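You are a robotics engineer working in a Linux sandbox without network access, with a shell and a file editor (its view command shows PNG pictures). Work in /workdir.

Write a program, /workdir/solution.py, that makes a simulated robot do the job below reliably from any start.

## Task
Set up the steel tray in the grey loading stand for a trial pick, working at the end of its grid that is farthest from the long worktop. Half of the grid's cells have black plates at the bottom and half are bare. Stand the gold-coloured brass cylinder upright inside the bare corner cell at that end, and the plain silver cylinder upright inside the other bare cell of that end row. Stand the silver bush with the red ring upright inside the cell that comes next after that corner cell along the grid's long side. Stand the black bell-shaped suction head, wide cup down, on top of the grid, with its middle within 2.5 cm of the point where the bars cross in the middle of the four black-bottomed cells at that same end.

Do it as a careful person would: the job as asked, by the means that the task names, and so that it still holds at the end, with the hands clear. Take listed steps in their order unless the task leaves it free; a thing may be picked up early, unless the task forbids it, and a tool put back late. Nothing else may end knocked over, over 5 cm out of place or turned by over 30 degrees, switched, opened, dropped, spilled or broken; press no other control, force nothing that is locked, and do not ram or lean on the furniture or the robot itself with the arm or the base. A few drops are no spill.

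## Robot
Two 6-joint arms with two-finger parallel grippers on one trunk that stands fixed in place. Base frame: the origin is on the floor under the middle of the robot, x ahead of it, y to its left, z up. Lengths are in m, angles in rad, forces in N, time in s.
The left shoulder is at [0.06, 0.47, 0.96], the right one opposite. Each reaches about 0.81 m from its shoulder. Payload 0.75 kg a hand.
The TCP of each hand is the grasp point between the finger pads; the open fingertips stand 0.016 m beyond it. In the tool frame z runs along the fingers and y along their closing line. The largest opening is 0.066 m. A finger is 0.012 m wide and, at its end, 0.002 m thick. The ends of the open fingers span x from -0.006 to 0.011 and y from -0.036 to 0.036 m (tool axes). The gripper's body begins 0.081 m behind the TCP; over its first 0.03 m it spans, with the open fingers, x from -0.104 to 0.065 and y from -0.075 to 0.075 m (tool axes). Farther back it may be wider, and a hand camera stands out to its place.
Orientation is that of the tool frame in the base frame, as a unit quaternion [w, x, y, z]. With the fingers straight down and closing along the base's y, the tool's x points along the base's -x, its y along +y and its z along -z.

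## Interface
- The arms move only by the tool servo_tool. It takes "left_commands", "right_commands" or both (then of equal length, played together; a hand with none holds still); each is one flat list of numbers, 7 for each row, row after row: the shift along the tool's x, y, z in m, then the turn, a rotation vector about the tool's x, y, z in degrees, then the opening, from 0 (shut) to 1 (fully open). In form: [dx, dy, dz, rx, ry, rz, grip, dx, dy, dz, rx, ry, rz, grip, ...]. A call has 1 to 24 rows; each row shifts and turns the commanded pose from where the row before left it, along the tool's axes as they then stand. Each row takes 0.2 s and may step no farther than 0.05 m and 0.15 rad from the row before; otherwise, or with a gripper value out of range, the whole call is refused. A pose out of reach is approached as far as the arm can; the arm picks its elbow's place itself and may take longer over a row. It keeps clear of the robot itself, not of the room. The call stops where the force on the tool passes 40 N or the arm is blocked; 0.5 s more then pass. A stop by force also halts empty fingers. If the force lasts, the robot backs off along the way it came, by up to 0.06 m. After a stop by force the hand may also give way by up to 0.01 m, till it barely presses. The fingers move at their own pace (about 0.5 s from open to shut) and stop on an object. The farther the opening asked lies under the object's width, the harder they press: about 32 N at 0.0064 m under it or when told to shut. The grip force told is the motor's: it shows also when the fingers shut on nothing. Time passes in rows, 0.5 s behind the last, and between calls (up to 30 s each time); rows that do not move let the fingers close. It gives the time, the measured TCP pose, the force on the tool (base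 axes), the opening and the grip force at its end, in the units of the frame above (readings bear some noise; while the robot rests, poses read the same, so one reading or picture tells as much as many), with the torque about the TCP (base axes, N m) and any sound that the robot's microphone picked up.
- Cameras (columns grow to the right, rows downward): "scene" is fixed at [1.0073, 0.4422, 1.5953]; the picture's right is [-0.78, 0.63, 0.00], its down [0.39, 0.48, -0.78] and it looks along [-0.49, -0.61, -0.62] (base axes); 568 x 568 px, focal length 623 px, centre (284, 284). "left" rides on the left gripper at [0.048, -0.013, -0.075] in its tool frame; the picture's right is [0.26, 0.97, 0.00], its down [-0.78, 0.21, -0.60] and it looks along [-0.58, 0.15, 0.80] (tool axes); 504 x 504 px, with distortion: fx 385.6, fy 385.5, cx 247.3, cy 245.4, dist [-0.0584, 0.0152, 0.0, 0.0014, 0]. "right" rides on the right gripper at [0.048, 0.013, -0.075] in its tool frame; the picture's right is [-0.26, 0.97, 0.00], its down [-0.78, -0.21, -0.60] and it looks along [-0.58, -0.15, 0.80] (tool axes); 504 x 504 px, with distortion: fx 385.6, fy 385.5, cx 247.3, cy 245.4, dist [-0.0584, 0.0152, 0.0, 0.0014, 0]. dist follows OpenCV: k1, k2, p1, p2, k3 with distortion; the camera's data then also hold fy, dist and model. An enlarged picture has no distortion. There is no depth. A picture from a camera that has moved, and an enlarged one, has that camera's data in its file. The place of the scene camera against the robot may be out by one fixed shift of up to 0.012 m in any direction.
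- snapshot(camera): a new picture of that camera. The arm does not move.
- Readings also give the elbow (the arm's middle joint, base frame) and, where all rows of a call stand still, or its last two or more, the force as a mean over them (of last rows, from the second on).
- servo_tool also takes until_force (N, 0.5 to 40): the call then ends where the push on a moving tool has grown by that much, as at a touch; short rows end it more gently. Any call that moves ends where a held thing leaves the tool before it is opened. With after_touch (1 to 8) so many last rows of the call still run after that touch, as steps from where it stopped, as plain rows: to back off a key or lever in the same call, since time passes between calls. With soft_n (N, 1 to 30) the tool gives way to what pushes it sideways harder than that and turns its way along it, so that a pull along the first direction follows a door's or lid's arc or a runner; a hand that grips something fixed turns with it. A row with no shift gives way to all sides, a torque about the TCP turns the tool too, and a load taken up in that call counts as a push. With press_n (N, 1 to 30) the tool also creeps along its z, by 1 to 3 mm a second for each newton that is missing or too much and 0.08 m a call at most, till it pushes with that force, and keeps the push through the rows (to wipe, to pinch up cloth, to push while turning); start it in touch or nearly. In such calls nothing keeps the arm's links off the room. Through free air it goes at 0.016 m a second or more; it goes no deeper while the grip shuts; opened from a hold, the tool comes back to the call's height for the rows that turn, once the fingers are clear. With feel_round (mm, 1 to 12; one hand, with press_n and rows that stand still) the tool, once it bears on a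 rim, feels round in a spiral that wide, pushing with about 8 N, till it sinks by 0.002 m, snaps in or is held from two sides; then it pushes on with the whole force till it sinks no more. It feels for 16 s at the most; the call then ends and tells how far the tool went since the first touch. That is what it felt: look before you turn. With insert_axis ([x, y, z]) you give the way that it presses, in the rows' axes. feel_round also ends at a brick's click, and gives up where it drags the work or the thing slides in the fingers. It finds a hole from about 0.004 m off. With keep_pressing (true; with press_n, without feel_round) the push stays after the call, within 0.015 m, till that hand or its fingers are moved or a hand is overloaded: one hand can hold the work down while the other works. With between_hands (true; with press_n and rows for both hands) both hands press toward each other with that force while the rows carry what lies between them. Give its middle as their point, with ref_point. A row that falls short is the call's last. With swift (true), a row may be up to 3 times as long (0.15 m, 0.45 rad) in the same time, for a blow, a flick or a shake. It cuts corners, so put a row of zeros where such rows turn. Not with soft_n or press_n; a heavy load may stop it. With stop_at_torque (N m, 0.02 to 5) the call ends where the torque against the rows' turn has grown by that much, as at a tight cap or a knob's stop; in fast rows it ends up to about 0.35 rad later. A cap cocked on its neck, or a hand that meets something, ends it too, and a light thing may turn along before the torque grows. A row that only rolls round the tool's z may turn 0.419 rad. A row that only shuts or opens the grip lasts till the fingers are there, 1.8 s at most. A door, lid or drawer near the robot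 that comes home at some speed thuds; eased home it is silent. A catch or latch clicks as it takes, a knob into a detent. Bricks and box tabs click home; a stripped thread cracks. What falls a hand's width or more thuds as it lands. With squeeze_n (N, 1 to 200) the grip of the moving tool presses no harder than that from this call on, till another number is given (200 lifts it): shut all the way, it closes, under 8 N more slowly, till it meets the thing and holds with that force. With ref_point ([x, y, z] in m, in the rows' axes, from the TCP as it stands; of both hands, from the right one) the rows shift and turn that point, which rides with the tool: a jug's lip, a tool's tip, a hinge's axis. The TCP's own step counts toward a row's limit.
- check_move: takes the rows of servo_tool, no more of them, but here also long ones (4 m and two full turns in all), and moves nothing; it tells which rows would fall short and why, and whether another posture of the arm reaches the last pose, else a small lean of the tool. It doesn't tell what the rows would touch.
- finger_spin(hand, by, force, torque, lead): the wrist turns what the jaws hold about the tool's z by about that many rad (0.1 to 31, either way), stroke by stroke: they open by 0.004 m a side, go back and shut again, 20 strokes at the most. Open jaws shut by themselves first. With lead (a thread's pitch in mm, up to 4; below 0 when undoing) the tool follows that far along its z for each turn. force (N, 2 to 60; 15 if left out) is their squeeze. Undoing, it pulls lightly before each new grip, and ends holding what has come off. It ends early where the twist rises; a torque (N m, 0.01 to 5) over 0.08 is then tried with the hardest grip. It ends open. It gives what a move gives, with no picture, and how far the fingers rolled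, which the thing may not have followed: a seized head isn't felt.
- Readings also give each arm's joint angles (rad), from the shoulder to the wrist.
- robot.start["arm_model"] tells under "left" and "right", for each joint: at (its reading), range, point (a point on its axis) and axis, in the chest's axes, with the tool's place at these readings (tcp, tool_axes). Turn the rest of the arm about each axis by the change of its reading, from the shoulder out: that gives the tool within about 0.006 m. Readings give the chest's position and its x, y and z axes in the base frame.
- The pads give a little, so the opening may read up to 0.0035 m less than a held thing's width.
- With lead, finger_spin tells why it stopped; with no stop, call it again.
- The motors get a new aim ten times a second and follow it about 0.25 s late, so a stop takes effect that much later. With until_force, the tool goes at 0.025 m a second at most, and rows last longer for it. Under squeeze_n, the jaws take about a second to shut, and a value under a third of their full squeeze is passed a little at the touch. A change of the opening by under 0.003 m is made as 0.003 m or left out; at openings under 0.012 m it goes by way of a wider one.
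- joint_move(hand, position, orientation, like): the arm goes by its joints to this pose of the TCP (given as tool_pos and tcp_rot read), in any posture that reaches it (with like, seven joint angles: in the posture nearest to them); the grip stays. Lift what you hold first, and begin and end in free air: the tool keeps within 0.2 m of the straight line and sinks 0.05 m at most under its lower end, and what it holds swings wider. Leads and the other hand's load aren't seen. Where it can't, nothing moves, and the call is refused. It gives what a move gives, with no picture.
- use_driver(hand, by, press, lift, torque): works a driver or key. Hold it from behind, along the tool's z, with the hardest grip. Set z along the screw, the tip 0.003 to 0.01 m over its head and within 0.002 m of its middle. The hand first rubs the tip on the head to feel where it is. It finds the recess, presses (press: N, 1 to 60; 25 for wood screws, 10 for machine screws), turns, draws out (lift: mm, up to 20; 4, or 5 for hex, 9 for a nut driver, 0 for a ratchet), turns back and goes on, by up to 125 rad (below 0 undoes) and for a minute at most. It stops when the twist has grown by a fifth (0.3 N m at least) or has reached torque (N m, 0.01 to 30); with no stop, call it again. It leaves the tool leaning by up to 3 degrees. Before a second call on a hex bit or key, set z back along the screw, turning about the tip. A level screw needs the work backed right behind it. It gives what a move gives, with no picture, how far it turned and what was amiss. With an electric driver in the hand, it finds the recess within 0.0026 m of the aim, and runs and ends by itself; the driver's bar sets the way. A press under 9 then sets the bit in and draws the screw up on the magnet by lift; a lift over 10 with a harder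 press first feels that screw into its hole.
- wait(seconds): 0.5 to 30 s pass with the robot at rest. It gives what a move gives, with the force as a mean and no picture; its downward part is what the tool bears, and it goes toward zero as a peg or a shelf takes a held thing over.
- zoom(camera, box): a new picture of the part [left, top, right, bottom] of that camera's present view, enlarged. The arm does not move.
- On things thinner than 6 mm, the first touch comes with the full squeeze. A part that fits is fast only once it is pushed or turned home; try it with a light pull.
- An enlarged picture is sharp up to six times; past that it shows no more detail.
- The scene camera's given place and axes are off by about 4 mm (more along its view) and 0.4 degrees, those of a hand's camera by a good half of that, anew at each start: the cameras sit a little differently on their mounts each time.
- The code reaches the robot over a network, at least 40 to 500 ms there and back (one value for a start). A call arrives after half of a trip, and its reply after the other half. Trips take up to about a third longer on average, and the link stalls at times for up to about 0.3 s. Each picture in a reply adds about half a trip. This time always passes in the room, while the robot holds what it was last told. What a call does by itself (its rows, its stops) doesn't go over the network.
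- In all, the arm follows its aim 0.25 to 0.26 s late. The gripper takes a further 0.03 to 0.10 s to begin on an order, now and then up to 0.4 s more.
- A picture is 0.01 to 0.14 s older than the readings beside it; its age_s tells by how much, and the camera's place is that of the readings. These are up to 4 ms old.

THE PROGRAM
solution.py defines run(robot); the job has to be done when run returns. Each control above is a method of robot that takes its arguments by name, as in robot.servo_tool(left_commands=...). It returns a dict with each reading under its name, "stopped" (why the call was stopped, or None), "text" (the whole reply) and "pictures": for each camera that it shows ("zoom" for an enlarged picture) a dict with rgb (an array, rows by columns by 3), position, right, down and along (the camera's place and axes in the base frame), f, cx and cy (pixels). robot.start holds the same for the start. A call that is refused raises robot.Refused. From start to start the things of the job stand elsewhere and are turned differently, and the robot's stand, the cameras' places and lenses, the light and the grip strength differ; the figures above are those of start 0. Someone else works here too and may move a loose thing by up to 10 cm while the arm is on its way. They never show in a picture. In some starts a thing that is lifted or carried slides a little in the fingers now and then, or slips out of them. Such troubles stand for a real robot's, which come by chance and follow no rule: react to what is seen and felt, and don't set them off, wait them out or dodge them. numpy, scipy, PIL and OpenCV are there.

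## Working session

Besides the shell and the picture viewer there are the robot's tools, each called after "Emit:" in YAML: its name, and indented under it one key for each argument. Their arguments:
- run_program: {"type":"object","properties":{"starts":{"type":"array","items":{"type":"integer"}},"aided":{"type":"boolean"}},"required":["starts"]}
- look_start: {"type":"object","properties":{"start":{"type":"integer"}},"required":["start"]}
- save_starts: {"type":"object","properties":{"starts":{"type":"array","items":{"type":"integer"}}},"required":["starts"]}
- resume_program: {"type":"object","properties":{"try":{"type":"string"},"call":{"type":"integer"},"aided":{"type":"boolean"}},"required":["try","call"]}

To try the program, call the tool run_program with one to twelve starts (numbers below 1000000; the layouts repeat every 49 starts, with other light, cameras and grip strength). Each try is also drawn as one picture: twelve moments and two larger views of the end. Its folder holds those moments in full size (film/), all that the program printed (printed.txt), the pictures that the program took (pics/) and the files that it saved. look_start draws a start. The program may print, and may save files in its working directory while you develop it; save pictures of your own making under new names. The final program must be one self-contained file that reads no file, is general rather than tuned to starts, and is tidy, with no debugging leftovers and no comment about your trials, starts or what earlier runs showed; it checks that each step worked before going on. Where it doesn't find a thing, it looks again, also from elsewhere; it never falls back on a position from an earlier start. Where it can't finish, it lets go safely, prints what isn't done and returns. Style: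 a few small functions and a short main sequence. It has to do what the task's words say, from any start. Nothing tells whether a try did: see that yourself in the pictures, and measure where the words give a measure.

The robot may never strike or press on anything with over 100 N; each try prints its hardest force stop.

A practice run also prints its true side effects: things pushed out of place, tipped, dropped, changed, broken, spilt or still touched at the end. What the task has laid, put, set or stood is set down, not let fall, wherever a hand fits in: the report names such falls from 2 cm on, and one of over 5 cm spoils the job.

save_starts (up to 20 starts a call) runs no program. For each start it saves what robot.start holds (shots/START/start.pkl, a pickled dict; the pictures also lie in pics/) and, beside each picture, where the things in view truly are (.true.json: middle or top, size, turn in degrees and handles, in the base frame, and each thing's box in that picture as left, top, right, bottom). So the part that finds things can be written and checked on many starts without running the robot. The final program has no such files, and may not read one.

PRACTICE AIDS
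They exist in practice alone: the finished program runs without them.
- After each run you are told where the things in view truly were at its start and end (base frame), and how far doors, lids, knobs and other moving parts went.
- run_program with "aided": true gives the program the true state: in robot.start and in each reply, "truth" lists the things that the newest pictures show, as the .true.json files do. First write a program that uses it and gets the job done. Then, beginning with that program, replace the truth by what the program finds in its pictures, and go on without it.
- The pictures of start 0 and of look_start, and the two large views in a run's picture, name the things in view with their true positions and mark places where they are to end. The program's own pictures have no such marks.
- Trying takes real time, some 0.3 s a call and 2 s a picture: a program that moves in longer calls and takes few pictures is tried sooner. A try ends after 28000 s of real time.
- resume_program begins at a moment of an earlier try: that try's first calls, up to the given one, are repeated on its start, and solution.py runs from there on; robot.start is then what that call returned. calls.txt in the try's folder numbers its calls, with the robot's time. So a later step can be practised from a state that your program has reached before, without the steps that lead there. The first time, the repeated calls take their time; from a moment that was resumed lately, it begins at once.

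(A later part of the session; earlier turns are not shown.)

View /workdir/view/a.png

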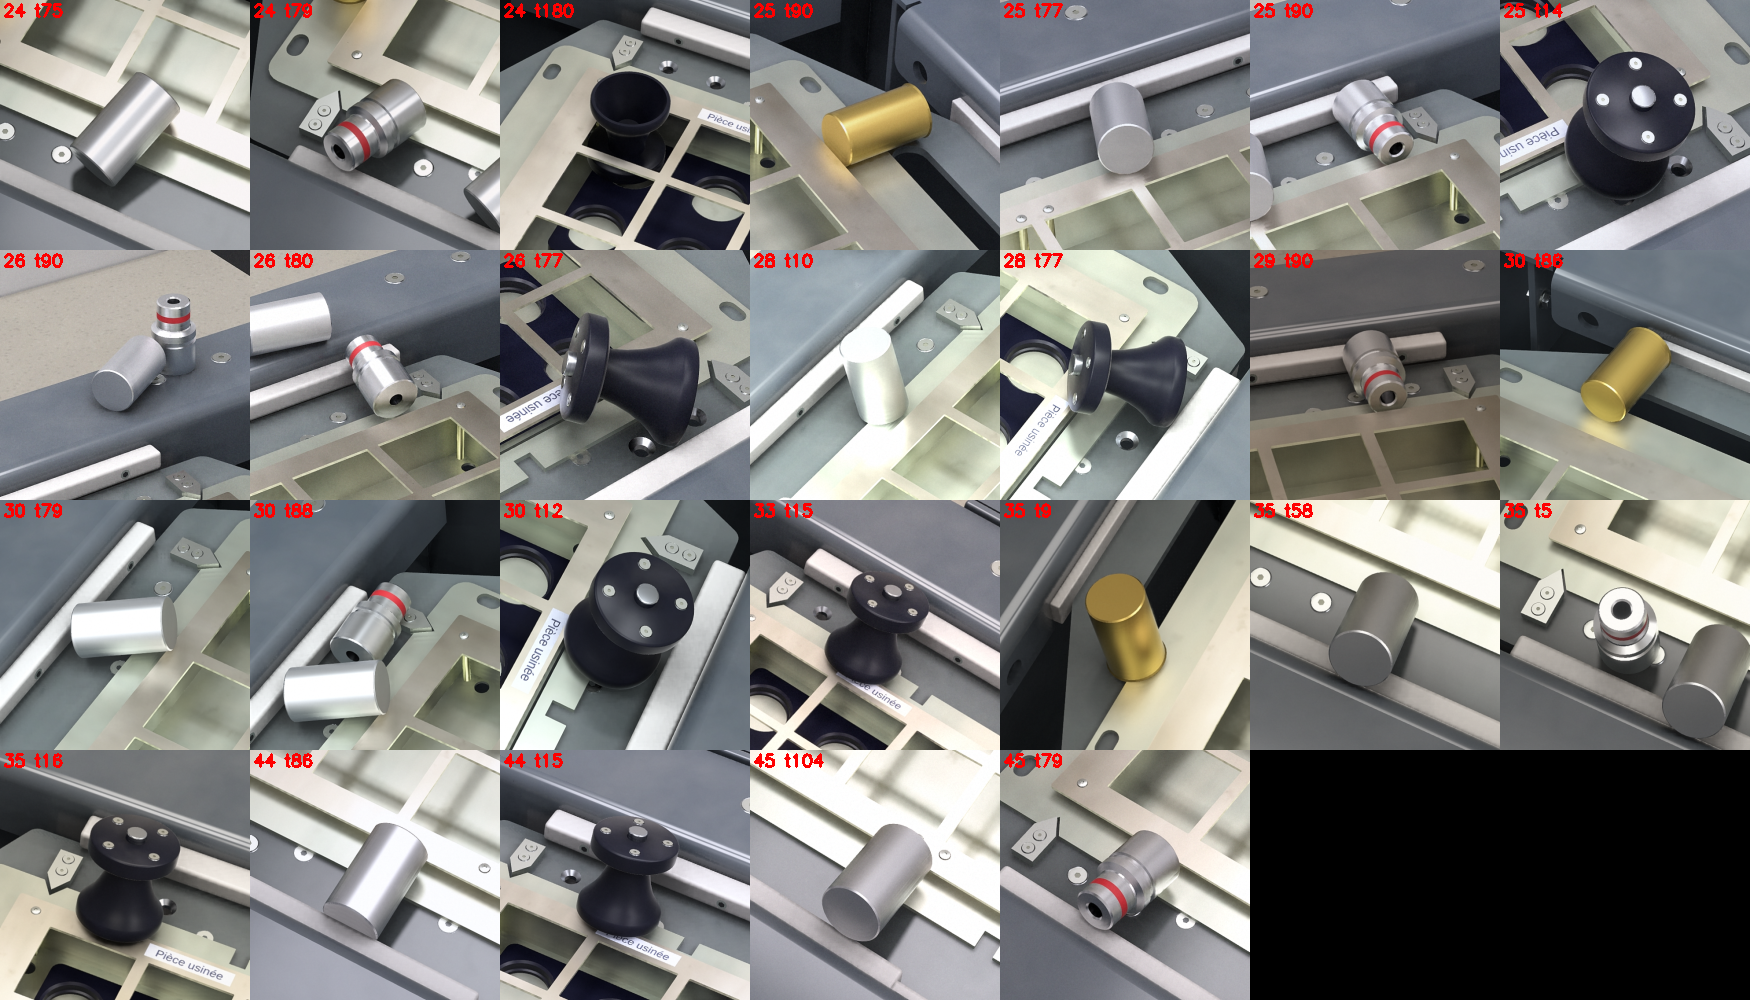

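```bash
cd /workdir; ls; ls dev; cat dev/prog.py
```

```text
dev
pics
runs
shots
solution.py
start0
view
aided1.py
build.sh
common.py
d1.py
drop.py
prog.py
prog_v1.py
s1.py
s2.py
summ.py
t1.py
t10.py
t11.py
t2.py
t3.py
t4.py
t5.py
t6.py
t7.py
t8.py
t9.py
vis.py
wrap.py
"""Sets up the steel tray for a trial pick: three parts into cells of its grid, the suction head on top of it.

Things are found by fitting the edges of their known shapes to the pictures. The scene camera tells roughly where they
are; the hand's camera then measures them, and the grid, against the fingers.
"""
import itertools
from collections import namedtuple

import cv2
import numpy as np
from scipy.spatial.transform import Rotation

UP = np.array([0.0, 0.0, 1.0])

# Heights in the loading stand: its rim, the deck round the grid, the grid's top, the black plates, the bare floor.
RIM_Z, DECK_Z, GRID_Z, PLATE_Z, FLOOR_Z = 0.860, 0.828, 0.840, 0.803, 0.795

# The grid's frame lies in the middle of its top, with x along its long side and y toward the black half. The robot
# works from the stand's free end, so x points to the long worktop and the end to be set up is the one at -x.
PITCH, CELL = np.array([0.0665, 0.0655]), 0.058
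FRAME = (0.0, -0.002), (0.224, 0.145)

# In that frame: the inner edges of the rim, and places on the rim by which a route can pass its open corners.
RIM_INNER = (-0.335, 0.21)
GATES = np.array([[-0.378, 0.05, 0], [-0.378, 0.265, 0], [-0.2, 0.258, 0], [-0.14, 0.258, 0], [-0.06, 0.2, 0]])

# The gripper, in the tool's frame.
FULL_OPENING = 0.066
PAD = np.array([0.0045, 0.0, 0.005])
FINGER = np.array([[0.016, 0.013, -0.015], [0.009, 0.001, 0.016], [0.0002, 0.0, 0.016], [-0.0122, 0.0, -0.045]])
WRIST_TO_TCP, WRIST_REACH = 0.2, 0.578

# profile and rings are (radius, height) pairs: the part's wall, and the circles that show on it. grip is where the
# pads take it. colour is how gold its wall, how red its neck and how dark its top is. goal is in cells of the grid.
Part = namedtuple("Part", "name side profile rings grip colour goal goal_z")
HEIGHT, ANY = 0.06, np.nan
CYLINDER = ((0.0175, 0.0), (0.0175, 0.0595))
BUSH = ((0.0173, 0.0), (0.0173, 0.034), (0.0127, 0.038), (0.0127, 0.0565))
BUSH_RINGS = ((0.0173, 0.0), (0.0173, 0.034), (0.0127, 0.043), (0.0127, 0.048), (0.0127, 0.0565), (0.005, 0.057))
BELL = ((0.028, 0.0), (0.028, 0.003), (0.0262, 0.009), (0.0222, 0.015), (0.018, 0.022), (0.015, 0.030),
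        (0.0135, 0.038), (0.0135, 0.0475), (0.0283, 0.0476), (0.0283, 0.058))
BELL_RINGS = ((0.028, 0.002), (0.0283, 0.0477), (0.0283, 0.058), (0.0062, 0.0635))
PARTS = (
    Part("brass cylinder", "right", CYLINDER, CYLINDER, 0.050, (1, ANY, ANY), (-2.5, -1.5), FLOOR_Z),
    Part("silver cylinder", "right", CYLINDER, CYLINDER, 0.050, (0, 0, 0), (-2.5, -0.5), FLOOR_Z),
    Part("red-ringed bush", "right", BUSH, BUSH_RINGS, 0.0515, (ANY, 1, ANY), (-1.5, -1.5), FLOOR_Z),
    Part("suction head", "left", BELL, BELL_RINGS, 0.049, (ANY, ANY, 1), (-2.0, 1.0), GRID_Z),
)


class Trouble(Exception):
    """A step did not work out."""


# ---------------------------------------------------------------- geometry

def turn(rotation_vector):
    return Rotation.from_rotvec(rotation_vector).as_matrix()


def unit(v):
    return v / (np.linalg.norm(v, axis=-1, keepdims=True) + 1e-12)


def level(v):
    return v * [1, 1, 0]


def lattice(*ranges):
    return np.array(np.meshgrid(*ranges, indexing="ij")).reshape(len(ranges), -1).T


class Pose(namedtuple("Pose", "p R")):
    """A place and its axes; `a @ b` chains two of them, and calling one carries points out of its frame."""

    def __call__(self, points):
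        return points @ self.R.T + self.p

    def __matmul__(self, other):
        return Pose(self(other.p), self.R @ other.R)

    def inverse(self):
        return Pose(-self.p @ self.R, self.R.T)


def upright(p):
    return Pose(np.array(p, float), np.eye(3))


def camera_pose(picture):
    axes = np.array([picture[k] for k in ("right", "down", "along")]).T
    return Pose(np.array(picture["position"], float), Rotation.from_matrix(axes).as_matrix())


# ---------------------------------------------------------------- pictures

class View:
    """A picture with its edges, taken by a camera at a known pose."""

    def __init__(self, picture, camera):
        self.picture, self.camera = picture, camera
        self.rgb = cv2.GaussianBlur(picture["rgb"].astype(np.float32), (0, 0), 0.8)
        self.size = np.array(self.rgb.shape[1::-1])
        tone = 16 * np.sqrt(self.rgb + 8)
        gx, gy = (cv2.Sobel(tone, cv2.CV_32F, *order) / 8 for order in ((1, 0), (0, 1)))
        xx, yy, xy = (gx * gx).mean(2), (gy * gy).mean(2), (gx * gy).mean(2)
        self.strength = np.sqrt(np.hypot(xx - yy, 2 * xy))
        self.angle = 0.5 * np.arctan2(2 * xy, xx - yy)
        v, u = np.indices(self.angle.shape, np.float32)
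        beside = [cv2.remap(self.strength, u + k * np.cos(self.angle), v + k * np.sin(self.angle), cv2.INTER_LINEAR)
                  for k in (-1, 1)]
        crest = (self.strength >= np.maximum(*beside)) * np.clip((self.strength - 0.8) / 3, 0, 1)
        self.crests = {0: np.stack([crest * np.cos(self.angle - k * np.pi / 12) ** 16 for k in range(12)])}

    def project(self, points):
        c = self.picture
        local = self.camera.inverse()(points)
        depth = np.maximum(local[..., 2], 0.01)
        x, y = local[..., 0] / depth, local[..., 1] / depth
        if c.get("dist") is not None:
            k1, k2, p1, p2 = c["dist"][:4]
            r2 = x * x + y * y
            gain = 1 + r2 * (k1 + k2 * r2)
            x, y = x * gain + 2 * p1 * x * y + p2 * (r2 + 2 * x * x), y * gain + 2 * p2 * x * y + p1 * (r2 + 2 * y * y)
        return np.stack([c["f"] * x + c["cx"] - 0.5, c.get("fy", c["f"]) * y + c["cy"] - 0.5], -1)

    def inside(self, uv):
        return ((uv > 1) & (uv < self.size - 2)).all(-1)

    def pixel(self, uv):
        ij = np.clip(np.rint(uv), 0, self.size - 1).astype(np.intp)
        return ij[..., 1], ij[..., 0]

    def trace(self, points, tangents):
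        """Where edge points fall in the picture, and the edges' normals there."""
        uv = self.project(points)
        return uv, unit(self.project(points + 1e-4 * tangents) - uv)[..., ::-1] * [-1, 1]

    def support(self, uv, normal, slack):
        """How clearly (0 to 1) the picture has an edge with that normal within `slack` pixels of each point."""
        if slack not in self.crests:
            spread = self.crests[0]
            for r in {int(np.ceil(share * slack)) for share in (0.4, 0.7, 1.0)}:
                disc = cv2.getStructuringElement(cv2.MORPH_ELLIPSE, (2 * r + 1, 2 * r + 1))
                grown = np.stack([cv2.dilate(layer, disc) for layer in self.crests[0]])
                spread = np.maximum(spread, grown * (1 - 0.5 * (r / (slack + 1)) ** 2))
            self.crests[slack] = spread
        layer = np.rint(np.arctan2(normal[..., 1], normal[..., 0]) * 12 / np.pi).astype(np.intp) % 12
        return self.crests[slack][(layer, *self.pixel(uv))] * self.inside(uv)

    def nearest_edges(self, uv, normal, reach):
        """For each point, how far along its normal the likeliest edge lies, and how much that edge counts."""
        steps = np.arange(-reach, reach + 0.1, 0.5)
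        probe = (uv[:, None] + steps[:, None] * normal[:, None]).astype(np.float32)
        power = cv2.remap(self.strength, probe[..., 0], probe[..., 1], cv2.INTER_CUBIC).clip(0)
        peak = (power > 1) & (power >= np.roll(power, 1, 1)) & (power > np.roll(power, -1, 1))
        peak[:, [0, -1]] = False
        aligned = np.cos(self.angle[self.pixel(probe)] - np.arctan2(normal[:, 1:], normal[:, :1])) ** 16
        merit = peak * self.inside(probe) * aligned * power / (power + 3) * np.exp(-0.5 * (steps / reach) ** 2)
        return steps[merit.argmax(1)], merit.max(1)


# ---------------------------------------------------------------- shapes, as edge points with their tangents

def part_edges(part, eye, spacing=0.002):
    """The edges of a part that can be seen from `eye`, all in the part's frame."""
    bearing, edges = np.arctan2(eye[1], eye[0]), []
    for r, z in part.rings:
        a = bearing + np.linspace(0, 2 * np.pi, int(2 * np.pi * r / spacing), endpoint=False)
        edges.append(np.c_[r * np.cos(a), r * np.sin(a), z + 0 * a, -np.sin(a), np.cos(a), 0 * a])
    for (r0, z0), (r1, z1) in zip(part.profile, part.profile[1:]):
        slope = (r1 - r0) / (z1 - z0)
        grazing = (r0 + slope * (eye[2] - z0)) / np.hypot(*eye[:2])
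        z = np.arange(z0 + spacing / 2, z1, spacing)
        for a in bearing + np.arccos(grazing) * np.array([-1, 1]) if abs(grazing) < 1 else ():
            spoke = np.array([np.cos(a), np.sin(a)])
            edges.append(np.c_[np.outer(r0 + slope * (z - z0), spoke), z, np.tile([*slope * spoke, 1], (len(z), 1))])
    points, tangents = np.hsplit(np.vstack(edges), 2)
    rays = points[:, None] + unit(eye - points)[:, None] * np.arange(0.002, 0.08, 0.002)[:, None]
    radii, heights = np.transpose(part.profile)
    hidden = np.hypot(rays[..., 0], rays[..., 1]) < np.interp(rays[..., 2], heights, radii, 0, 0) - 0.0004
    return points[~hidden.any(1)], tangents[~hidden.any(1)]


def finger_corners(width):
    return [(FINGER + [0, width / 2, 0]) * [1, side, 1] for side in (-1, 1)]


def finger_edges(width):
    edges = [np.c_[np.linspace(a, b, 20)[1:-1], np.tile(unit(b - a), (18, 1))]
             for corners in finger_corners(width) for a, b in zip(corners, corners[1:])]
    return np.hsplit(np.vstack(edges), 2)


def grid_edges(view, grid, covers=()):
    """The edges of the grid's top, evenly spread over the picture, but not in glare or behind the `covers`."""
    boxes = [(PITCH * cell, np.full(2, CELL / 2)) for cell in lattice(np.arange(-2.5, 3), np.arange(-1.5, 2))]
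    edges = []
    for (middle, half), side, axis in itertools.product([*boxes, FRAME], (-1, 1), (0, 1)):
        along = np.arange(-half[axis], half[axis], 0.001)
        edge = np.tile([*middle, 0, 1 - axis, axis, 0], (len(along), 1))
        edge[:, axis] += along
        edge[:, 1 - axis] += side * half[1 - axis]
        edges.append(edge)
    points, tangents = np.hsplit(np.vstack(edges), 2)
    covered = cv2.erode((view.rgb.min(2) > 245).astype(np.uint8), np.ones((9, 9)))
    for polygon in covers:
        cv2.fillConvexPoly(covered, cv2.convexHull(view.project(polygon).clip(-4000, 4000).astype(np.int32)), 1)
    uv = view.project(grid(points))
    length = np.linalg.norm(view.project(grid(points + 0.001 * tangents)) - uv, axis=1)
    run = np.cumsum(length * view.inside(uv) * (covered[view.pixel(uv)] == 0))
    kept = np.diff(run // 7, prepend=0) > 0
    return points[kept], tangents[kept]


# ---------------------------------------------------------------- fitting shapes to a picture

def nudged(pose, change, pivot):
    R = turn(change[3:])
    return Pose(pivot + R @ (pose.p - pivot) + change[:3], R @ pose.R)


def polish(view, edges, guess, doubt, pivot, change):
    """Robust least squares: improves a change (shift, turn) of the guess, and tells how well the edges then match."""
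    points, tangents = edges
    for reach in (8, 5, 3, 2, 2):
        pose = nudged(guess, change, pivot)
        uv, normal = view.trace(pose(points), tangents @ pose.R.T)
        offset, merit = view.nearest_edges(uv, normal, reach)
        slopes = np.array([((view.project(nudged(guess, change + d, pivot)(points)) - uv) * normal).sum(1)
                           for d in 1e-4 * np.eye(6)]) / 1e-4
        step = np.zeros(6)
        for _ in range(5):
            weighted = slopes * merit / (4 + 4 * ((offset - step @ slopes) / (0.3 * reach + 0.2)) ** 2)
            step = np.linalg.solve(weighted @ slopes.T + np.diag(doubt ** -2), weighted @ offset - change / doubt ** 2)
        change = change + step
    pose = nudged(guess, change, pivot)
    return change, view.support(*view.trace(pose(points), tangents @ pose.R.T), 1).mean()


def fit(view, edges, guess, doubt, pivot, tries=6000):
    """The pose near `guess` at which the edges match the picture best, and that match (0 to 1).

    doubt tells how far the guess may be off: along the three axes, and about them through `pivot`.
    """
    points, tangents = edges
    if len(points) < 20:
        return guess, 0.0
    rng, doubt = np.random.default_rng(tries), np.array(doubt) + 1e-7
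    few = rng.permutation(len(points))[:100]
    arms = guess(points[few]) - pivot
    normal = view.trace(arms + pivot, tangents[few] @ guess.R.T)[1]

    def merit(changes, slack):
        moved = arms @ turn(changes[:, 3:]).transpose(0, 2, 1) + pivot + changes[:, None, :3]
        return view.support(view.project(moved), normal, slack).mean(1) - 0.003 * ((changes / doubt) ** 2).sum(1)

    changes = rng.normal(size=(tries, 6)) * doubt
    for slack, keep in ((10, 200), (6, 100), (4, 50), (3, 6)):
        merits = np.concatenate([merit(batch, slack) for batch in np.array_split(changes, len(changes) // 2000 + 1)])
        best = changes[np.argsort(-merits)[:keep]]
        changes = np.repeat(best, tries // 2 // keep, 0)
        changes = np.vstack([best, changes + rng.normal(size=changes.shape) * doubt * 0.025 * slack])
    change, match = max((polish(view, edges, guess, doubt, pivot, c) for c in best), key=lambda result: result[1])
    return nudged(guess, change, pivot), match


def colour_match(view, part, pose, shifts=np.zeros((1, 3))):
    """How well (0 to 1) the colours agree with the part's, if it stood at that pose plus each of the shifts."""
    eye = pose.inverse()(view.camera.p)
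    a = np.arctan2(eye[1], eye[0]) + np.linspace(-0.9, 0.9, 5)

    def colours(radius, *heights):
        points = np.vstack([np.c_[radius * np.cos(a), radius * np.sin(a), z + 0 * a] for z in heights])
        return np.moveaxis(view.rgb[view.pixel(view.project(pose(points) + shifts[:, None]))], -1, 0)

    r, g, b = colours(0.0175, 0.040, 0.047, 0.054)
    gold = ((np.minimum(r, g) - b) / (g + b + 20)).mean(1)
    r, g, b = colours(0.0127, 0.0455)
    red = ((r - g - 1.5 * np.maximum(g - b, 0)) / (r + g + 20)).mean(1)
    top = np.median(colours(0.011, 0.058).max(0), axis=1)
    seen = np.clip([(gold - 0.08) / 0.12, (red - 0.06) / 0.12, (150 - top) / 50], 0, 1)
    return np.nanprod(1 - np.abs(seen.T - part.colour), axis=1)


def fit_part(view, part, guess, shift, tilt):
    pose, doubt = guess, np.array([*np.broadcast_to(shift, 3), tilt, tilt, 0])
    for share, tries in ((1.0, 6000), (0.5, 600)):
        points, tangents = part_edges(part, pose.inverse()(view.camera.p))
        shown = view.inside(view.project(pose(points)))
        pose, match = fit(view, (points[shown], tangents[shown]), pose, share * doubt, pose(UP * part.grip), tries)
    return pose, match


# ---------------------------------------------------------------- the scene camera

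class Scene:
    """The fixed camera. It finds the grid first, which also tells how far its own height is off."""

    def __init__(self, robot):
< truncated lines 332-371 >
...y(places, R) for R in turns), key=lambda found: found[0])[1]
            view = self.zoom(grid(np.array([-0.06, 0, 0])), radius)
            grid, match = fit(view, grid_edges(view, grid), grid, [0.015, 0.015, 0.004, 0, 0, 0.05], grid.p, 20000)
            grid = self.likeliest_tray(grid(neighbours), grid.R)[1]
            LOG('scene grid', grid.p, match)
            self.shift += UP * (GRID_Z - grid.p[2]) * (match > 0.35)
            self.refresh()
            if match > 0.35:
                return Pose(level(grid.p) + UP * GRID_Z, grid.R)
        raise Trouble("the grid was not found")

    def spot(self, part, view, places):
        """The few of these places at which the picture looks most as if the part stood there."""
        merit = np.zeros(len(places))
        tiles = np.unique(places // [0.12, 0.12, 0.001], axis=0, return_inverse=True)[1].ravel()
        for tile in range(tiles.max() + 1):
            middle = upright(places[tiles == tile].mean(0))
            shifts = places[tiles == tile] - middle.p
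            points, tangents = part_edges(part, view.camera.p - middle.p, 0.004)
            normal = view.trace(middle(points), tangents)[1]
            shape = view.support(view.project(middle(points) + shifts[:, None]), normal, 1).mean(1)
            merit[tiles == tile] = shape * (0.3 + 0.7 * colour_match(view, part, middle, shifts))
        enough = 0.6 * merit.max()
        for _ in range(3):
            best = places[merit.argmax()]
            if merit.max() >= enough:
                yield best
            merit[np.linalg.norm(places - best, axis=1) < 0.025] = 0

    def inspect(self, part, foot):
        """Looks closely at a place; gives the part's pose there and how sure that is (0 to 1)."""
        view = self.zoom(foot + UP * 0.03, 0.07)
        pose, match = fit_part(view, part, upright(foot), (0.005, 0.005, 0), 0.01)
        LOG('inspect', part.name, pose.p, match, colour_match(view, part, pose)[0])
        return pose, match * colour_match(view, part, pose)[0]

    def standing_places(self):
        local = lattice(np.arange(-0.45, 0.25, 0.002), np.arange(-0.34, 0.34, 0.002), [RIM_Z - GRID_Z])
        on_rim = (local[:, 0] < -0.32) | (np.abs(local[:, 1]) > 0.2)
        return self.grid(local[on_rim])

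    def find(self, part):
        """Where the part stands, or None."""
        found = [self.inspect(part, foot) for foot in self.spot(part, self.whole, self.standing_places())]
        pose, sure = max(found, key=lambda item: item[1])
        return pose if sure > 0.3 else None

    def goal(self, part):
        return self.grid(np.array([*PITCH * part.goal, part.goal_z - GRID_Z]))


# ---------------------------------------------------------------- an arm

class Hand:
    """One arm with its camera. Its poses are the motors' readings, put right by what the camera saw of the grid."""

    def __init__(self, robot, side):
        self.robot, self.side, self.opening = robot, side, FULL_OPENING
        self.shoulder = np.add(robot.start["chest position"], robot.start["arm_model"][side]["point"][1])
        self.offset, self.twist, self.mount_error = np.zeros(3), np.eye(3), upright([0, 0, 0])
        self.surveyed = False
        self.read(robot.start)
        self.command = self.reading
        self.mount = self.reading.inverse() @ camera_pose(robot.start["pictures"][side])

    def read(self, reply):
        w, x, y, z = reply[self.side + "_tcp_rot"]
        self.reading = Pose(np.array(reply[self.side + "_tool_pos"]), Rotation.from_quat([x, y, z, w]).as_matrix())
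        self.width = reply[self.side + "_gripper_width"]

    @property
    def pose(self):
        return Pose(self.reading.p + self.offset, self.reading.R @ self.twist)

    @property
    def aim(self):
        return self.command.p + self.offset

    def outward(self, point):
        return unit(level(point - self.shoulder))

    def leaning(self, point, tilt):
        """The tool's axes with the fingers down, leaning away from the shoulder toward `point`."""
        out = self.outward(point)
        return turn(UP * np.arctan2(out[1], out[0])) @ turn([0, np.pi - tilt, 0])

    def least_tilt(self, *points):
        """The smallest lean with which the arm reaches these points without stretching out."""
        for tilt in np.radians(np.arange(22, 43)):
            wrists = [p - self.offset - WRIST_TO_TCP * self.leaning(p, tilt) @ self.twist.T[:, 2] for p in points]
            if np.linalg.norm(wrists - self.shoulder, axis=1).max() < WRIST_REACH:
                break
        return tilt

    def move(self, p, R=None, opening=None, step=0.03):
        """Moves the aim along a straight line. The soft arm comes to rest up to a centimetre or two off it."""
        start = self.command
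        end = Pose(p - self.offset, start.R if R is None else R @ self.twist.T)
        self.opening = self.opening if opening is None else min(opening, FULL_OPENING)
        shift, spin = end.p - start.p, Rotation.from_matrix(start.R.T @ end.R).as_rotvec()
        n = int(max(np.linalg.norm(shift) / step, np.linalg.norm(spin) / 0.12)) + 1
        rows = [[*shift @ start.R @ turn(spin * i / n) / n, *np.degrees(spin / n), self.opening / FULL_OPENING]
                for i in range(n)]
        for first in range(0, n, 24):
            reply = self.robot.servo_tool(**{self.side + "_commands": np.ravel(rows[first:first + 24]).tolist()})
            self.read(reply)
            if reply["stopped"]:
                self.command = self.reading
                raise Trouble(reply["stopped"])
        self.command = end

    def shift(self, by, **how):
        self.move(self.aim + by, **how)

    def grip(self, opening):
        self.move(self.aim, opening=opening)

    def rise(self, z):
        """Goes straight up till the tool is at least that high."""
        if self.pose.p[2] < z:
            self.move(level(self.aim) + UP * (z + 0.012) + 0.002 * self.outward(self.aim), step=0.012)
        for _ in range(3):
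            if self.pose.p[2] < z - 0.004:
                self.shift(UP * (z - self.pose.p[2]), step=0.012)

    def park(self):
        spot = self.shoulder * [1, 0.9, 1] + [0.21, 0, 0.11]
        self.rise(RIM_Z + 0.11)
        self.move(spot, self.leaning(spot, 0.2), FULL_OPENING, step=0.04)

    def look(self):
        picture = self.robot.snapshot(camera=self.side)["pictures"][self.side]
        self.reading = camera_pose(picture) @ self.mount.inverse()
        return View(picture, self.pose @ self.mount_error @ self.mount)

    def find_fingers(self, view):
        """Learns from the open fingers in the picture how the camera really sits on the hand."""
        seen, match = fit(view, finger_edges(self.width), self.pose, [0.003] * 3 + [0.003] * 3, self.pose.p)
        LOG('fingers', (self.pose.inverse() @ seen).p, match)
        if match > 0.35:
            self.mount_error = seen.inverse() @ self.pose @ self.mount_error
            view.camera = self.pose @ self.mount_error @ self.mount
        return match > 0.35

    def find_grid(self, view, grid, shift, twist, covers=(), tries=6000):
        """Learns from the grid in the picture where the hand really is."""
        behind = np.array([[0.03, 0.04, -0.06], [-0.015, 0.03, -0.06]])
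        fingers = [self.pose(np.vstack([corners, (behind + [0, self.width / 2, 0]) * [1, side, 1]]))
                   for side, corners in zip((-1, 1), finger_corners(self.width))]
        edges = grid_edges(view, grid, [*fingers, *covers])
        seen, match = fit(view, edges, grid, [shift] * 3 + [twist] * 3, self.pose.p, tries)
        true = grid @ seen.inverse() @ self.pose
        LOG('grid', true.p - self.pose.p, np.degrees(Rotation.from_matrix(self.pose.R.T @ true.R).as_rotvec()), match)
        if match > 0.35:
            self.offset, self.twist = true.p - self.reading.p, self.reading.R.T @ true.R
        return match > 0.35


# ---------------------------------------------------------------- the steps of the job

def survey(hand, scene, goal):
    """Looks at the grid with the empty hand, to learn how far its readings are off."""
    for back, height in ((0.09, 0.15), (0.13, 0.18), (0.06, 0.13)):
        spot = level(goal) - back * hand.outward(goal) + UP * (GRID_Z + height)
        tilt = hand.least_tilt(spot + UP * 0.03)
        hand.move(spot + UP * 0.025, hand.leaning(spot, tilt), FULL_OPENING)
        hand.move(spot)
        view = hand.look()
        if hand.find_fingers(view) and hand.find_grid(view, scene.grid, 0.01, 0.05, tries=50000):
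            hand.surveyed = True
            return
    raise Trouble("the hand's camera did not find the grid")


def sight(hand, part, guess, shift):
    """The part's pose as the hand's camera sees it."""
    view = hand.look()
    pose, match = fit_part(view, part, guess, shift, 0.04)
    LOG('sight', part.name, pose.p - guess.p, np.degrees(pose.R[:2, 2]), match, colour_match(view, part, pose)[0])
    if match < 0.33:
        raise Trouble("it is not where it was expected")
    return pose


def pick(hand, part, pose, goal):
    """Takes the part near its top, and gives its pose in the tool's frame."""
    tilt = hand.least_tilt(pose.p + UP * 0.085, level(goal) + UP * (GRID_Z + 0.075))
    R, back = hand.leaning(pose.p, tilt), UP - hand.outward(pose.p)
    grasp = UP * part.grip - R @ PAD
    width = 2 * part.profile[-1][0]
    hand.move(pose.p + grasp + 0.07 * back + UP * 0.02, R, width + 0.02)
    hand.move(pose.p + grasp + 0.045 * back, step=0.02)
    pose = sight(hand, part, pose, 0.007)
    hand.shift(pose.p + grasp + 0.022 * back - hand.pose.p, step=0.015)
    pose = sight(hand, part, pose, 0.003)
    for _ in range(3):
        miss = pose(UP * part.grip) - hand.pose(PAD)
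        if np.linalg.norm(miss) > 0.0015:
            hand.shift(miss, step=0.01)
    LOG('miss', pose(UP * part.grip) - hand.pose(PAD), np.degrees(tilt))
    hand.grip(0)
    if abs(hand.width - width) > 0.006:
        raise Trouble("the fingers did not close on it")
    pose = sight(hand, part, pose, 0.003)
    LOG('held', hand.pose.inverse()(pose(UP * part.grip)) - PAD, hand.width)
    return hand.pose.inverse() @ pose, tilt


def plan_route(scene, part, start, goal, others):
    """Places for the part's foot on its way: low over the stand, clear of its open corners and of the other parts."""
    def sampled(corners):
        legs = [np.linspace(a, b, int(np.linalg.norm(b - a) / 0.005) + 2)[1:] for a, b in zip(corners, corners[1:])]
        return np.vstack([corners[0], *legs])

    def ground(points):
        x, y, _ = scene.grid.inverse()(points).T
        reach = part.profile[0][0] + 0.012
        height = np.where((x < RIM_INNER[0] + reach) | (np.abs(y) > RIM_INNER[1] - reach), RIM_Z, GRID_Z)
        for other in others:
            near = np.linalg.norm(level(points - other), axis=1) < reach + 0.028
            height = np.maximum(height, near * (other[2] + HEIGHT))
        return height

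    def cost(points):
        x, y, _ = scene.grid.inverse()(points).T
        hole = (x > RIM_INNER[0] - 0.015) & (np.abs(y) < RIM_INNER[1] + 0.025) & (np.abs(y) > 0.07)
        hole &= x < -0.285 + 0.55 * (np.abs(y) - 0.07)
        return (1 + 6 * hole + 15 * (ground(points) > RIM_Z)).sum()

    gates = scene.grid(GATES * [1, 1 if part.side == "left" else -1, 1])
    routes = [sampled(level(np.array([start, *via, goal]))) for n in range(3) for via in itertools.permutations(gates, n)]
    points = min(routes, key=cost)
    height = ground(points)
    stops = np.linspace(0, len(points) - 1, len(points) // 11 + 2).astype(int)
    around = zip(np.r_[0, stops[:-1]], stops, np.r_[stops[1:], stops[-1]])
    return [points[k] + UP * (height[before:after + 1].max() + 0.02) for before, k, after in around]


def carry(hand, held, tilt, route):
    hand.rise(hand.pose.p[2] + route[0][2] - (hand.pose @ held).p[2])
    for place in route[1:]:
        R = hand.leaning(place, tilt)
        by = place - R @ held.p - hand.pose.p
        # Friction holds a rising arm below its aim, and lets go of it as soon as the arm reaches outward.
        if by @ hand.outward(place) > 0.005 and by[2] < 0.01:
            by[2] -= max(hand.aim[2] - hand.pose.p[2] - 0.004, 0)
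        hand.shift(by, R=R, step=0.016)
        LOG('carry', (hand.pose @ held).p - place, place, hand.pose.p[2] - hand.aim[2])


def set_down(hand, scene, part, held, goal):
    """Lines the part up over its goal, lowers it till it stands, and lets go."""
    view = hand.look()
    pose, match = fit_part(view, part, hand.pose @ held, 0.005, 0.08)
    LOG('inhand', (hand.pose.inverse() @ pose).p - held.p, match)
    if match < 0.3:
        raise Trouble("it is not seen in the fingers")
    held = hand.pose.inverse() @ pose
    hand.find_grid(view, scene.grid, 0.003, 0.02, [pose(part_edges(part, pose.inverse()(view.camera.p))[0])])
    drop = (hand.pose @ held).p[2] - goal[2]
    for height in np.arange(0.005, drop - 0.003, 0.012)[::-1]:
        miss = goal + UP * height - (hand.pose @ held)(UP * 0.03) + UP * 0.03
        hand.shift(miss, step=0.008)
        LOG('down', (hand.pose @ held).p - goal, height, hand.pose.p[2] - hand.aim[2])
    lag = hand.pose.p[2] - hand.aim[2]
    for _ in range(8):
        hand.shift(-UP * 0.004)
        LOG('touch', (hand.pose @ held).p - goal, hand.pose.p[2] - hand.aim[2])
        if hand.pose.p[2] - hand.aim[2] > lag + 0.0045:
            break
    hand.move(level(hand.aim) + UP * (hand.pose.p[2] - 0.002))
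    hand.grip(2 * part.profile[-1][0] + 0.008)
    hand.rise(hand.pose.p[2] + 0.035)
    hand.shift(UP * 0.005 - 0.05 * hand.outward(goal), opening=FULL_OPENING)
    pose = sight(hand, part, upright(goal), 0.004)


def run(robot):
    hands = {side: Hand(robot, side) for side in ("left", "right")}
    for hand in hands.values():
        hand.park()
    scene = Scene(robot)
    for k, part in enumerate(PARTS):
        hand, goal = hands[part.side], scene.goal(part)
        for attempt in range(7):
            try:
                scene.refresh()
                others = [scene.find(other) for other in PARTS[k + 1:] if other.side == part.side]
                others = [other.p for other in others if other] + [scene.goal(other) for other in PARTS[:k]]
                pose = scene.find(part)
                if not pose:
                    print(part.name, 'not found')
                    break
                if not hand.surveyed:
                    survey(hand, scene, goal)
                held, tilt = pick(hand, part, pose, goal)
                carry(hand, held, tilt, plan_route(scene, part, (hand.pose @ held).p, goal, others))
                set_down(hand, scene, part, held, goal)
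                hand.park()
                break
            except Trouble as trouble:
                print(part.name, str(trouble)[:70])
                LOG('TROUBLE', part.name, str(trouble))
                hand.grip(FULL_OPENING)
                hand.park()
    for part in PARTS:
        scene.inspect(part, scene.goal(part))
```

```bash
cd /workdir; cat dev/wrap.py dev/build.sh dev/summ.py dev/common.py dev/drop.py dev/d1.py; ls runs
```

```text
# ---- development wrapper (not part of the final program)
import pickle as _pk, time as _time, traceback as _tb
_LOG=[]; _TXT=[]; _T={}; _NOW=[0.0]
def _fmt(a):
    if isinstance(a,np.ndarray): return str((a*1000).round(1) if np.abs(a).max()<0.09 else a.round(3))
    if isinstance(a,(float,np.floating)): return '%.4g'%a
    return str(a)
def LOG(*a):
    _TXT.append('%6.1f #%d '%(_NOW[0],len(_LOG))+' '.join(_fmt(x) for x in a))
class _Proxy:
    def __init__(s,r):
        s._r=r; s.Refused=r.Refused; s.start=s._note('start',{},r.start)
    def _note(s,n,k,rep):
        _NOW[0]=rep.get('time',_NOW[0])
        for t in rep.get('truth',[]) or []:
            o=_T.get(t['name'])
            if o and 'centre' in t and t['name'] in ('steel cell grid','brass blank','aluminium blank','red-ringed short bush','suction head') and np.abs(np.subtract(o['centre'],t['centre'])).max()>0.0015: LOG('   truth',t['name'][:9],t['centre'],t.get('tilt'))
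            _T[t['name']]=t
        if rep.get('stopped'): LOG('STOP',rep['stopped'])
        _LOG.append((n,k,{a:({c:{x:y for x,y in p.items() if x!='rgb'} for c,p in b.items()} if a=='pictures' else b) for a,b in rep.items() if a!='text'},dict(_T)))
        return {a:b for a,b in rep.items() if a!='truth'}
    def __getattr__(s,n):
        f=getattr(s._r,n)
        return lambda **k: s._note(n,k,f(**k))
_run=run
def run(robot):
    try: _run(_Proxy(robot))
    except Exception: _TXT.append(_tb.format_exc()); raise
    finally:
        _pk.dump(_LOG,open('log.pkl','wb')); open('log.txt','w').write('\n'.join(_TXT)+'\n')
cat /workdir/dev/prog.py /workdir/dev/wrap.py > /workdir/solution.py
import sys,glob,pickle,re,numpy as np
G={'brass blank':(-.166,-.096,.825),'aluminium blank':(-.166,-.031,.825),'red-ringed short bush':(-.099,-.096,.824),'suction head':(-.133,.069,.870)}
for d in sorted(sum((glob.glob('/workdir/runs/%s_*'%a) for a in sys.argv[1:]),[]),key=lambda s:(s.split('/')[-1][:3],int(s.split('start')[-1]))):
    try: L=pickle.load(open(d+'/log.pkl','rb'))
    except Exception as e: print(d,e); continue
    T=L[-1][3]; out=d.split('/')[-1]
    if 'steel cell grid' in T:
        g=np.array(T['steel cell grid']['centre'])*[1,1,0]
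        for n,o in G.items():
            if n in T: out+=' %s t%s'%(((np.array(T[n]['centre'])-g-o)*1000).round().astype(int),T[n].get('tilt'))
    print(out)
    for l in open(d+'/log.txt'):
        if re.search('TROUBLE|STOP|Traceback|Error',l): print('    ',l.strip()[:130])
import pickle, json, glob, numpy as np, cv2
def load(i):
    return pickle.load(open(f'/workdir/shots/{i}/start.pkl','rb'))
def truth(i):
    T={}
    for c in ('scene','left','right'):
        for t in json.load(open(f'/workdir/shots/{i}/pics/000_{c}.true.json'))['things']:
            T.setdefault(t['name'],dict(t,boxes={}))['boxes'][c]=t.get('box')
    return T
def sheet(ims,cols,path,labels=None):
    h=max(i.shape[0] for i in ims); w=max(i.shape[1] for i in ims)
    rows=(len(ims)+cols-1)//cols
    S=np.zeros((rows*h,cols*w,3),np.uint8)
    for k,im in enumerate(ims):
        im=np.ascontiguousarray(im).copy()
        if im.ndim==2: im=np.dstack([im]*3)
        if labels is not None: cv2.putText(im,str(labels[k]),(3,16),cv2.FONT_HERSHEY_SIMPLEX,0.55,(255,0,0),2)
        r,c=divmod(k,cols); S[r*h:r*h+im.shape[0],c*w:c*w+im.shape[1]]=im
    cv2.imwrite(path,S[...,::-1])
def proj(c,P):
    d=np.asarray(P,float)-c['position']; z=d@c['along']
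    x=(d@c['right'])/z; y=(d@c['down'])/z
    if c.get('dist') is not None:
        k1,k2,p1,p2,k3=c['dist']; r2=x*x+y*y; g=1+k1*r2+k2*r2*r2
        x,y=x*g+2*p1*x*y+p2*(r2+2*x*x), y*g+p1*(r2+2*y*y)+2*p2*x*y
    return np.stack([c['cx']+c['f']*x,c['cy']+c.get('fy',c['f'])*y],-1)
def rect(c,x0,x1,y0,y1,z,res):
    X,Y=np.meshgrid(np.arange(x0,x1,res),np.arange(y0,y1,res))
    uv=proj(c,np.stack([X,Y,np.full_like(X,z)],-1)).astype(np.float32)-0.5
    return cv2.remap(c['rgb'],uv[...,0],uv[...,1],cv2.INTER_CUBIC)

import pickle
def LOG(*a): pass
TN={'brass cylinder':'brass blank','silver cylinder':'aluminium blank','red-ringed bush':'red-ringed short bush','suction head':'suction head'}
def run(robot):
    hands = {side: Hand(robot, side) for side in ("left", "right")}
    for hand in hands.values(): hand.park()
    scene = Scene(robot); out=[]
    rng=np.random.default_rng(int(abs(robot.start['left_tool_pos'][0])*1e5))
    try:
      for k, part in enumerate(PARTS):
        hand, goal = hands[part.side], scene.goal(part)
        for attempt in range(2):
            try:
                scene.refresh(); before=scene.whole.picture
                others = [scene.find(other) for other in PARTS[k + 1:] if other.side == part.side]
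                others = [other.p for other in others if other] + [scene.goal(other) for other in PARTS[:k]]
                pose = scene.find(part)
                if not pose: break
                if not hand.surveyed: survey(hand, scene, goal)
                held, tilt = pick(hand, part, pose, goal)
                route=plan_route(scene, part, (hand.pose @ held).p, goal, others)
                loc=scene.grid.inverse()(np.array(route))
                off=[i for i in range(1,len(route)) if loc[i,0]>-0.345 and abs(loc[i,1])<0.235]
                i=int(rng.choice(off[:3]))
                carry(hand, held, tilt, route[:i])
                by=route[i]-(hand.pose@held).p
                rows=[[*by@hand.command.R/4,0,0,0,0] for _ in range(4)]
                for r in rows[int(rng.integers(0,3)):]: r[6]=min(1,(hand.width+0.004)/0.066)
                r=robot.servo_tool(**{hand.side+'_commands':np.ravel(rows).tolist()}); hand.read(r)
                hand.command=hand.reading if r['stopped'] else Pose(hand.command.p+by,hand.command.R)
                hand.grip(FULL_OPENING); hand.park()
                r=robot.snapshot(camera='scene'); t=[t for t in r['truth'] if t['name']==TN[part.name]]
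                rec=dict(part=k,before=before,after=r['pictures']['scene'],truth=t and t[0],grid=(scene.grid.p,scene.grid.R),shift=scene.shift,was=pose.p,drop=route[i],all=r['truth'])
                if t:
                    g=[x for x in r['truth'] if x['name']=='steel cell grid'][0]
                    c=np.array(t[0]['centre'])+level(scene.grid.p-g['centre'])
                    rec['zoom']=scene.zoom(c,0.07).picture
                    print(part.name[:5],(np.array(t[0]['centre'])-level(np.array(g['centre']))).round(3),t[0]['tilt'])
                else: print(part.name[:5],'unseen')
                out.append(rec)
                break
            except Trouble as trouble:
                hand.grip(FULL_OPENING); hand.park()
    finally: pickle.dump(out,open('drops.pkl','wb'))
from common import *
D=[]
for d in sorted(glob.glob('/workdir/runs/015_*')):
    for r in pickle.load(open(d+'/drops.pkl','rb')): r['start']=int(d.split('start')[-1]); D.append(r)
if __name__=='__main__':
    S=[r for r in D if r['truth'] and r['truth']['tilt']>3]
    sheet([cv2.resize(r['zoom']['rgb'],(250,250),interpolation=cv2.INTER_AREA) for r in S],7,'/workdir/view/a.png',['%d t%d'%(r['start'],r['truth']['tilt']) for r in S])
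    print(len(D),len(S))
004_start0
005_start2
006_start2
007_start12
007_start22
007_start3
007_start35
007_start5
007_start9
008_start22
008_start3
009_start0
009_start2
010_start0
011_start0
012_start1
012_start10
012_start11
012_start12
012_start13
012_start3
012_start4
012_start5
012_start6
012_start7
012_start8
012_start9
013_start11
014_start0
014_start11
014_start14
014_start15
014_start16
014_start17
014_start18
014_start19
014_start20
014_start21
014_start22
014_start23
015_start24
015_start25
015_start26
015_start28
015_start29
015_start30
015_start33
015_start35
015_start44
015_start45
```

```bash
cd /workdir; sed -n 255,310p dev/prog.py
```

```text
        moved = arms @ turn(changes[:, 3:]).transpose(0, 2, 1) + pivot + changes[:, None, :3]
        return view.support(view.project(moved), normal, slack).mean(1) - 0.003 * ((changes / doubt) ** 2).sum(1)

    changes = rng.normal(size=(tries, 6)) * doubt
    for slack, keep in ((10, 200), (6, 100), (4, 50), (3, 6)):
        merits = np.concatenate([merit(batch, slack) for batch in np.array_split(changes, len(changes) // 2000 + 1)])
        best = changes[np.argsort(-merits)[:keep]]
        changes = np.repeat(best, tries // 2 // keep, 0)
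        changes = np.vstack([best, changes + rng.normal(size=changes.shape) * doubt * 0.025 * slack])
    change, match = max((polish(view, edges, guess, doubt, pivot, c) for c in best), key=lambda result: result[1])
    return nudged(guess, change, pivot), match


def colour_match(view, part, pose, shifts=np.zeros((1, 3))):
    """How well (0 to 1) the colours agree with the part's, if it stood at that pose plus each of the shifts."""
    eye = pose.inverse()(view.camera.p)
    a = np.arctan2(eye[1], eye[0]) + np.linspace(-0.9, 0.9, 5)

    def colours(radius, *heights):
        points = np.vstack([np.c_[radius * np.cos(a), radius * np.sin(a), z + 0 * a] for z in heights])
        return np.moveaxis(view.rgb[view.pixel(view.project(pose(points) + shifts[:, None]))], -1, 0)

    r, g, b = colours(0.0175, 0.040, 0.047, 0.054)
    gold = ((np.minimum(r, g) - b) / (g + b + 20)).mean(1)
    r, g, b = colours(0.0127, 0.0455)
    red = ((r - g - 1.5 * np.maximum(g - b, 0)) / (r + g + 20)).mean(1)
    top = np.median(colours(0.011, 0.058).max(0), axis=1)
    seen = np.clip([(gold - 0.08) / 0.12, (red - 0.06) / 0.12, (150 - top) / 50], 0, 1)
    return np.nanprod(1 - np.abs(seen.T - part.colour), axis=1)


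def fit_part(view, part, guess, shift, tilt):
    pose, doubt = guess, np.array([*np.broadcast_to(shift, 3), tilt, tilt, 0])
    for share, tries in ((1.0, 6000), (0.5, 600)):
        points, tangents = part_edges(part, pose.inverse()(view.camera.p))
        shown = view.inside(view.project(pose(points)))
        pose, match = fit(view, (points[shown], tangents[shown]), pose, share * doubt, pose(UP * part.grip), tries)
    return pose, match


# ---------------------------------------------------------------- the scene camera

class Scene:
    """The fixed camera. It finds the grid first, which also tells how far its own height is off."""

    def __init__(self, robot):
        self.robot, self.shift = robot, np.zeros(3)
        self.refresh()
        self.grid = self.find_grid()

    def view(self, picture):
        return View(picture, upright(self.shift) @ camera_pose(picture))

    def refresh(self):
        self.whole = self.view(self.robot.snapshot(camera="scene")["pictures"]["scene"])
```

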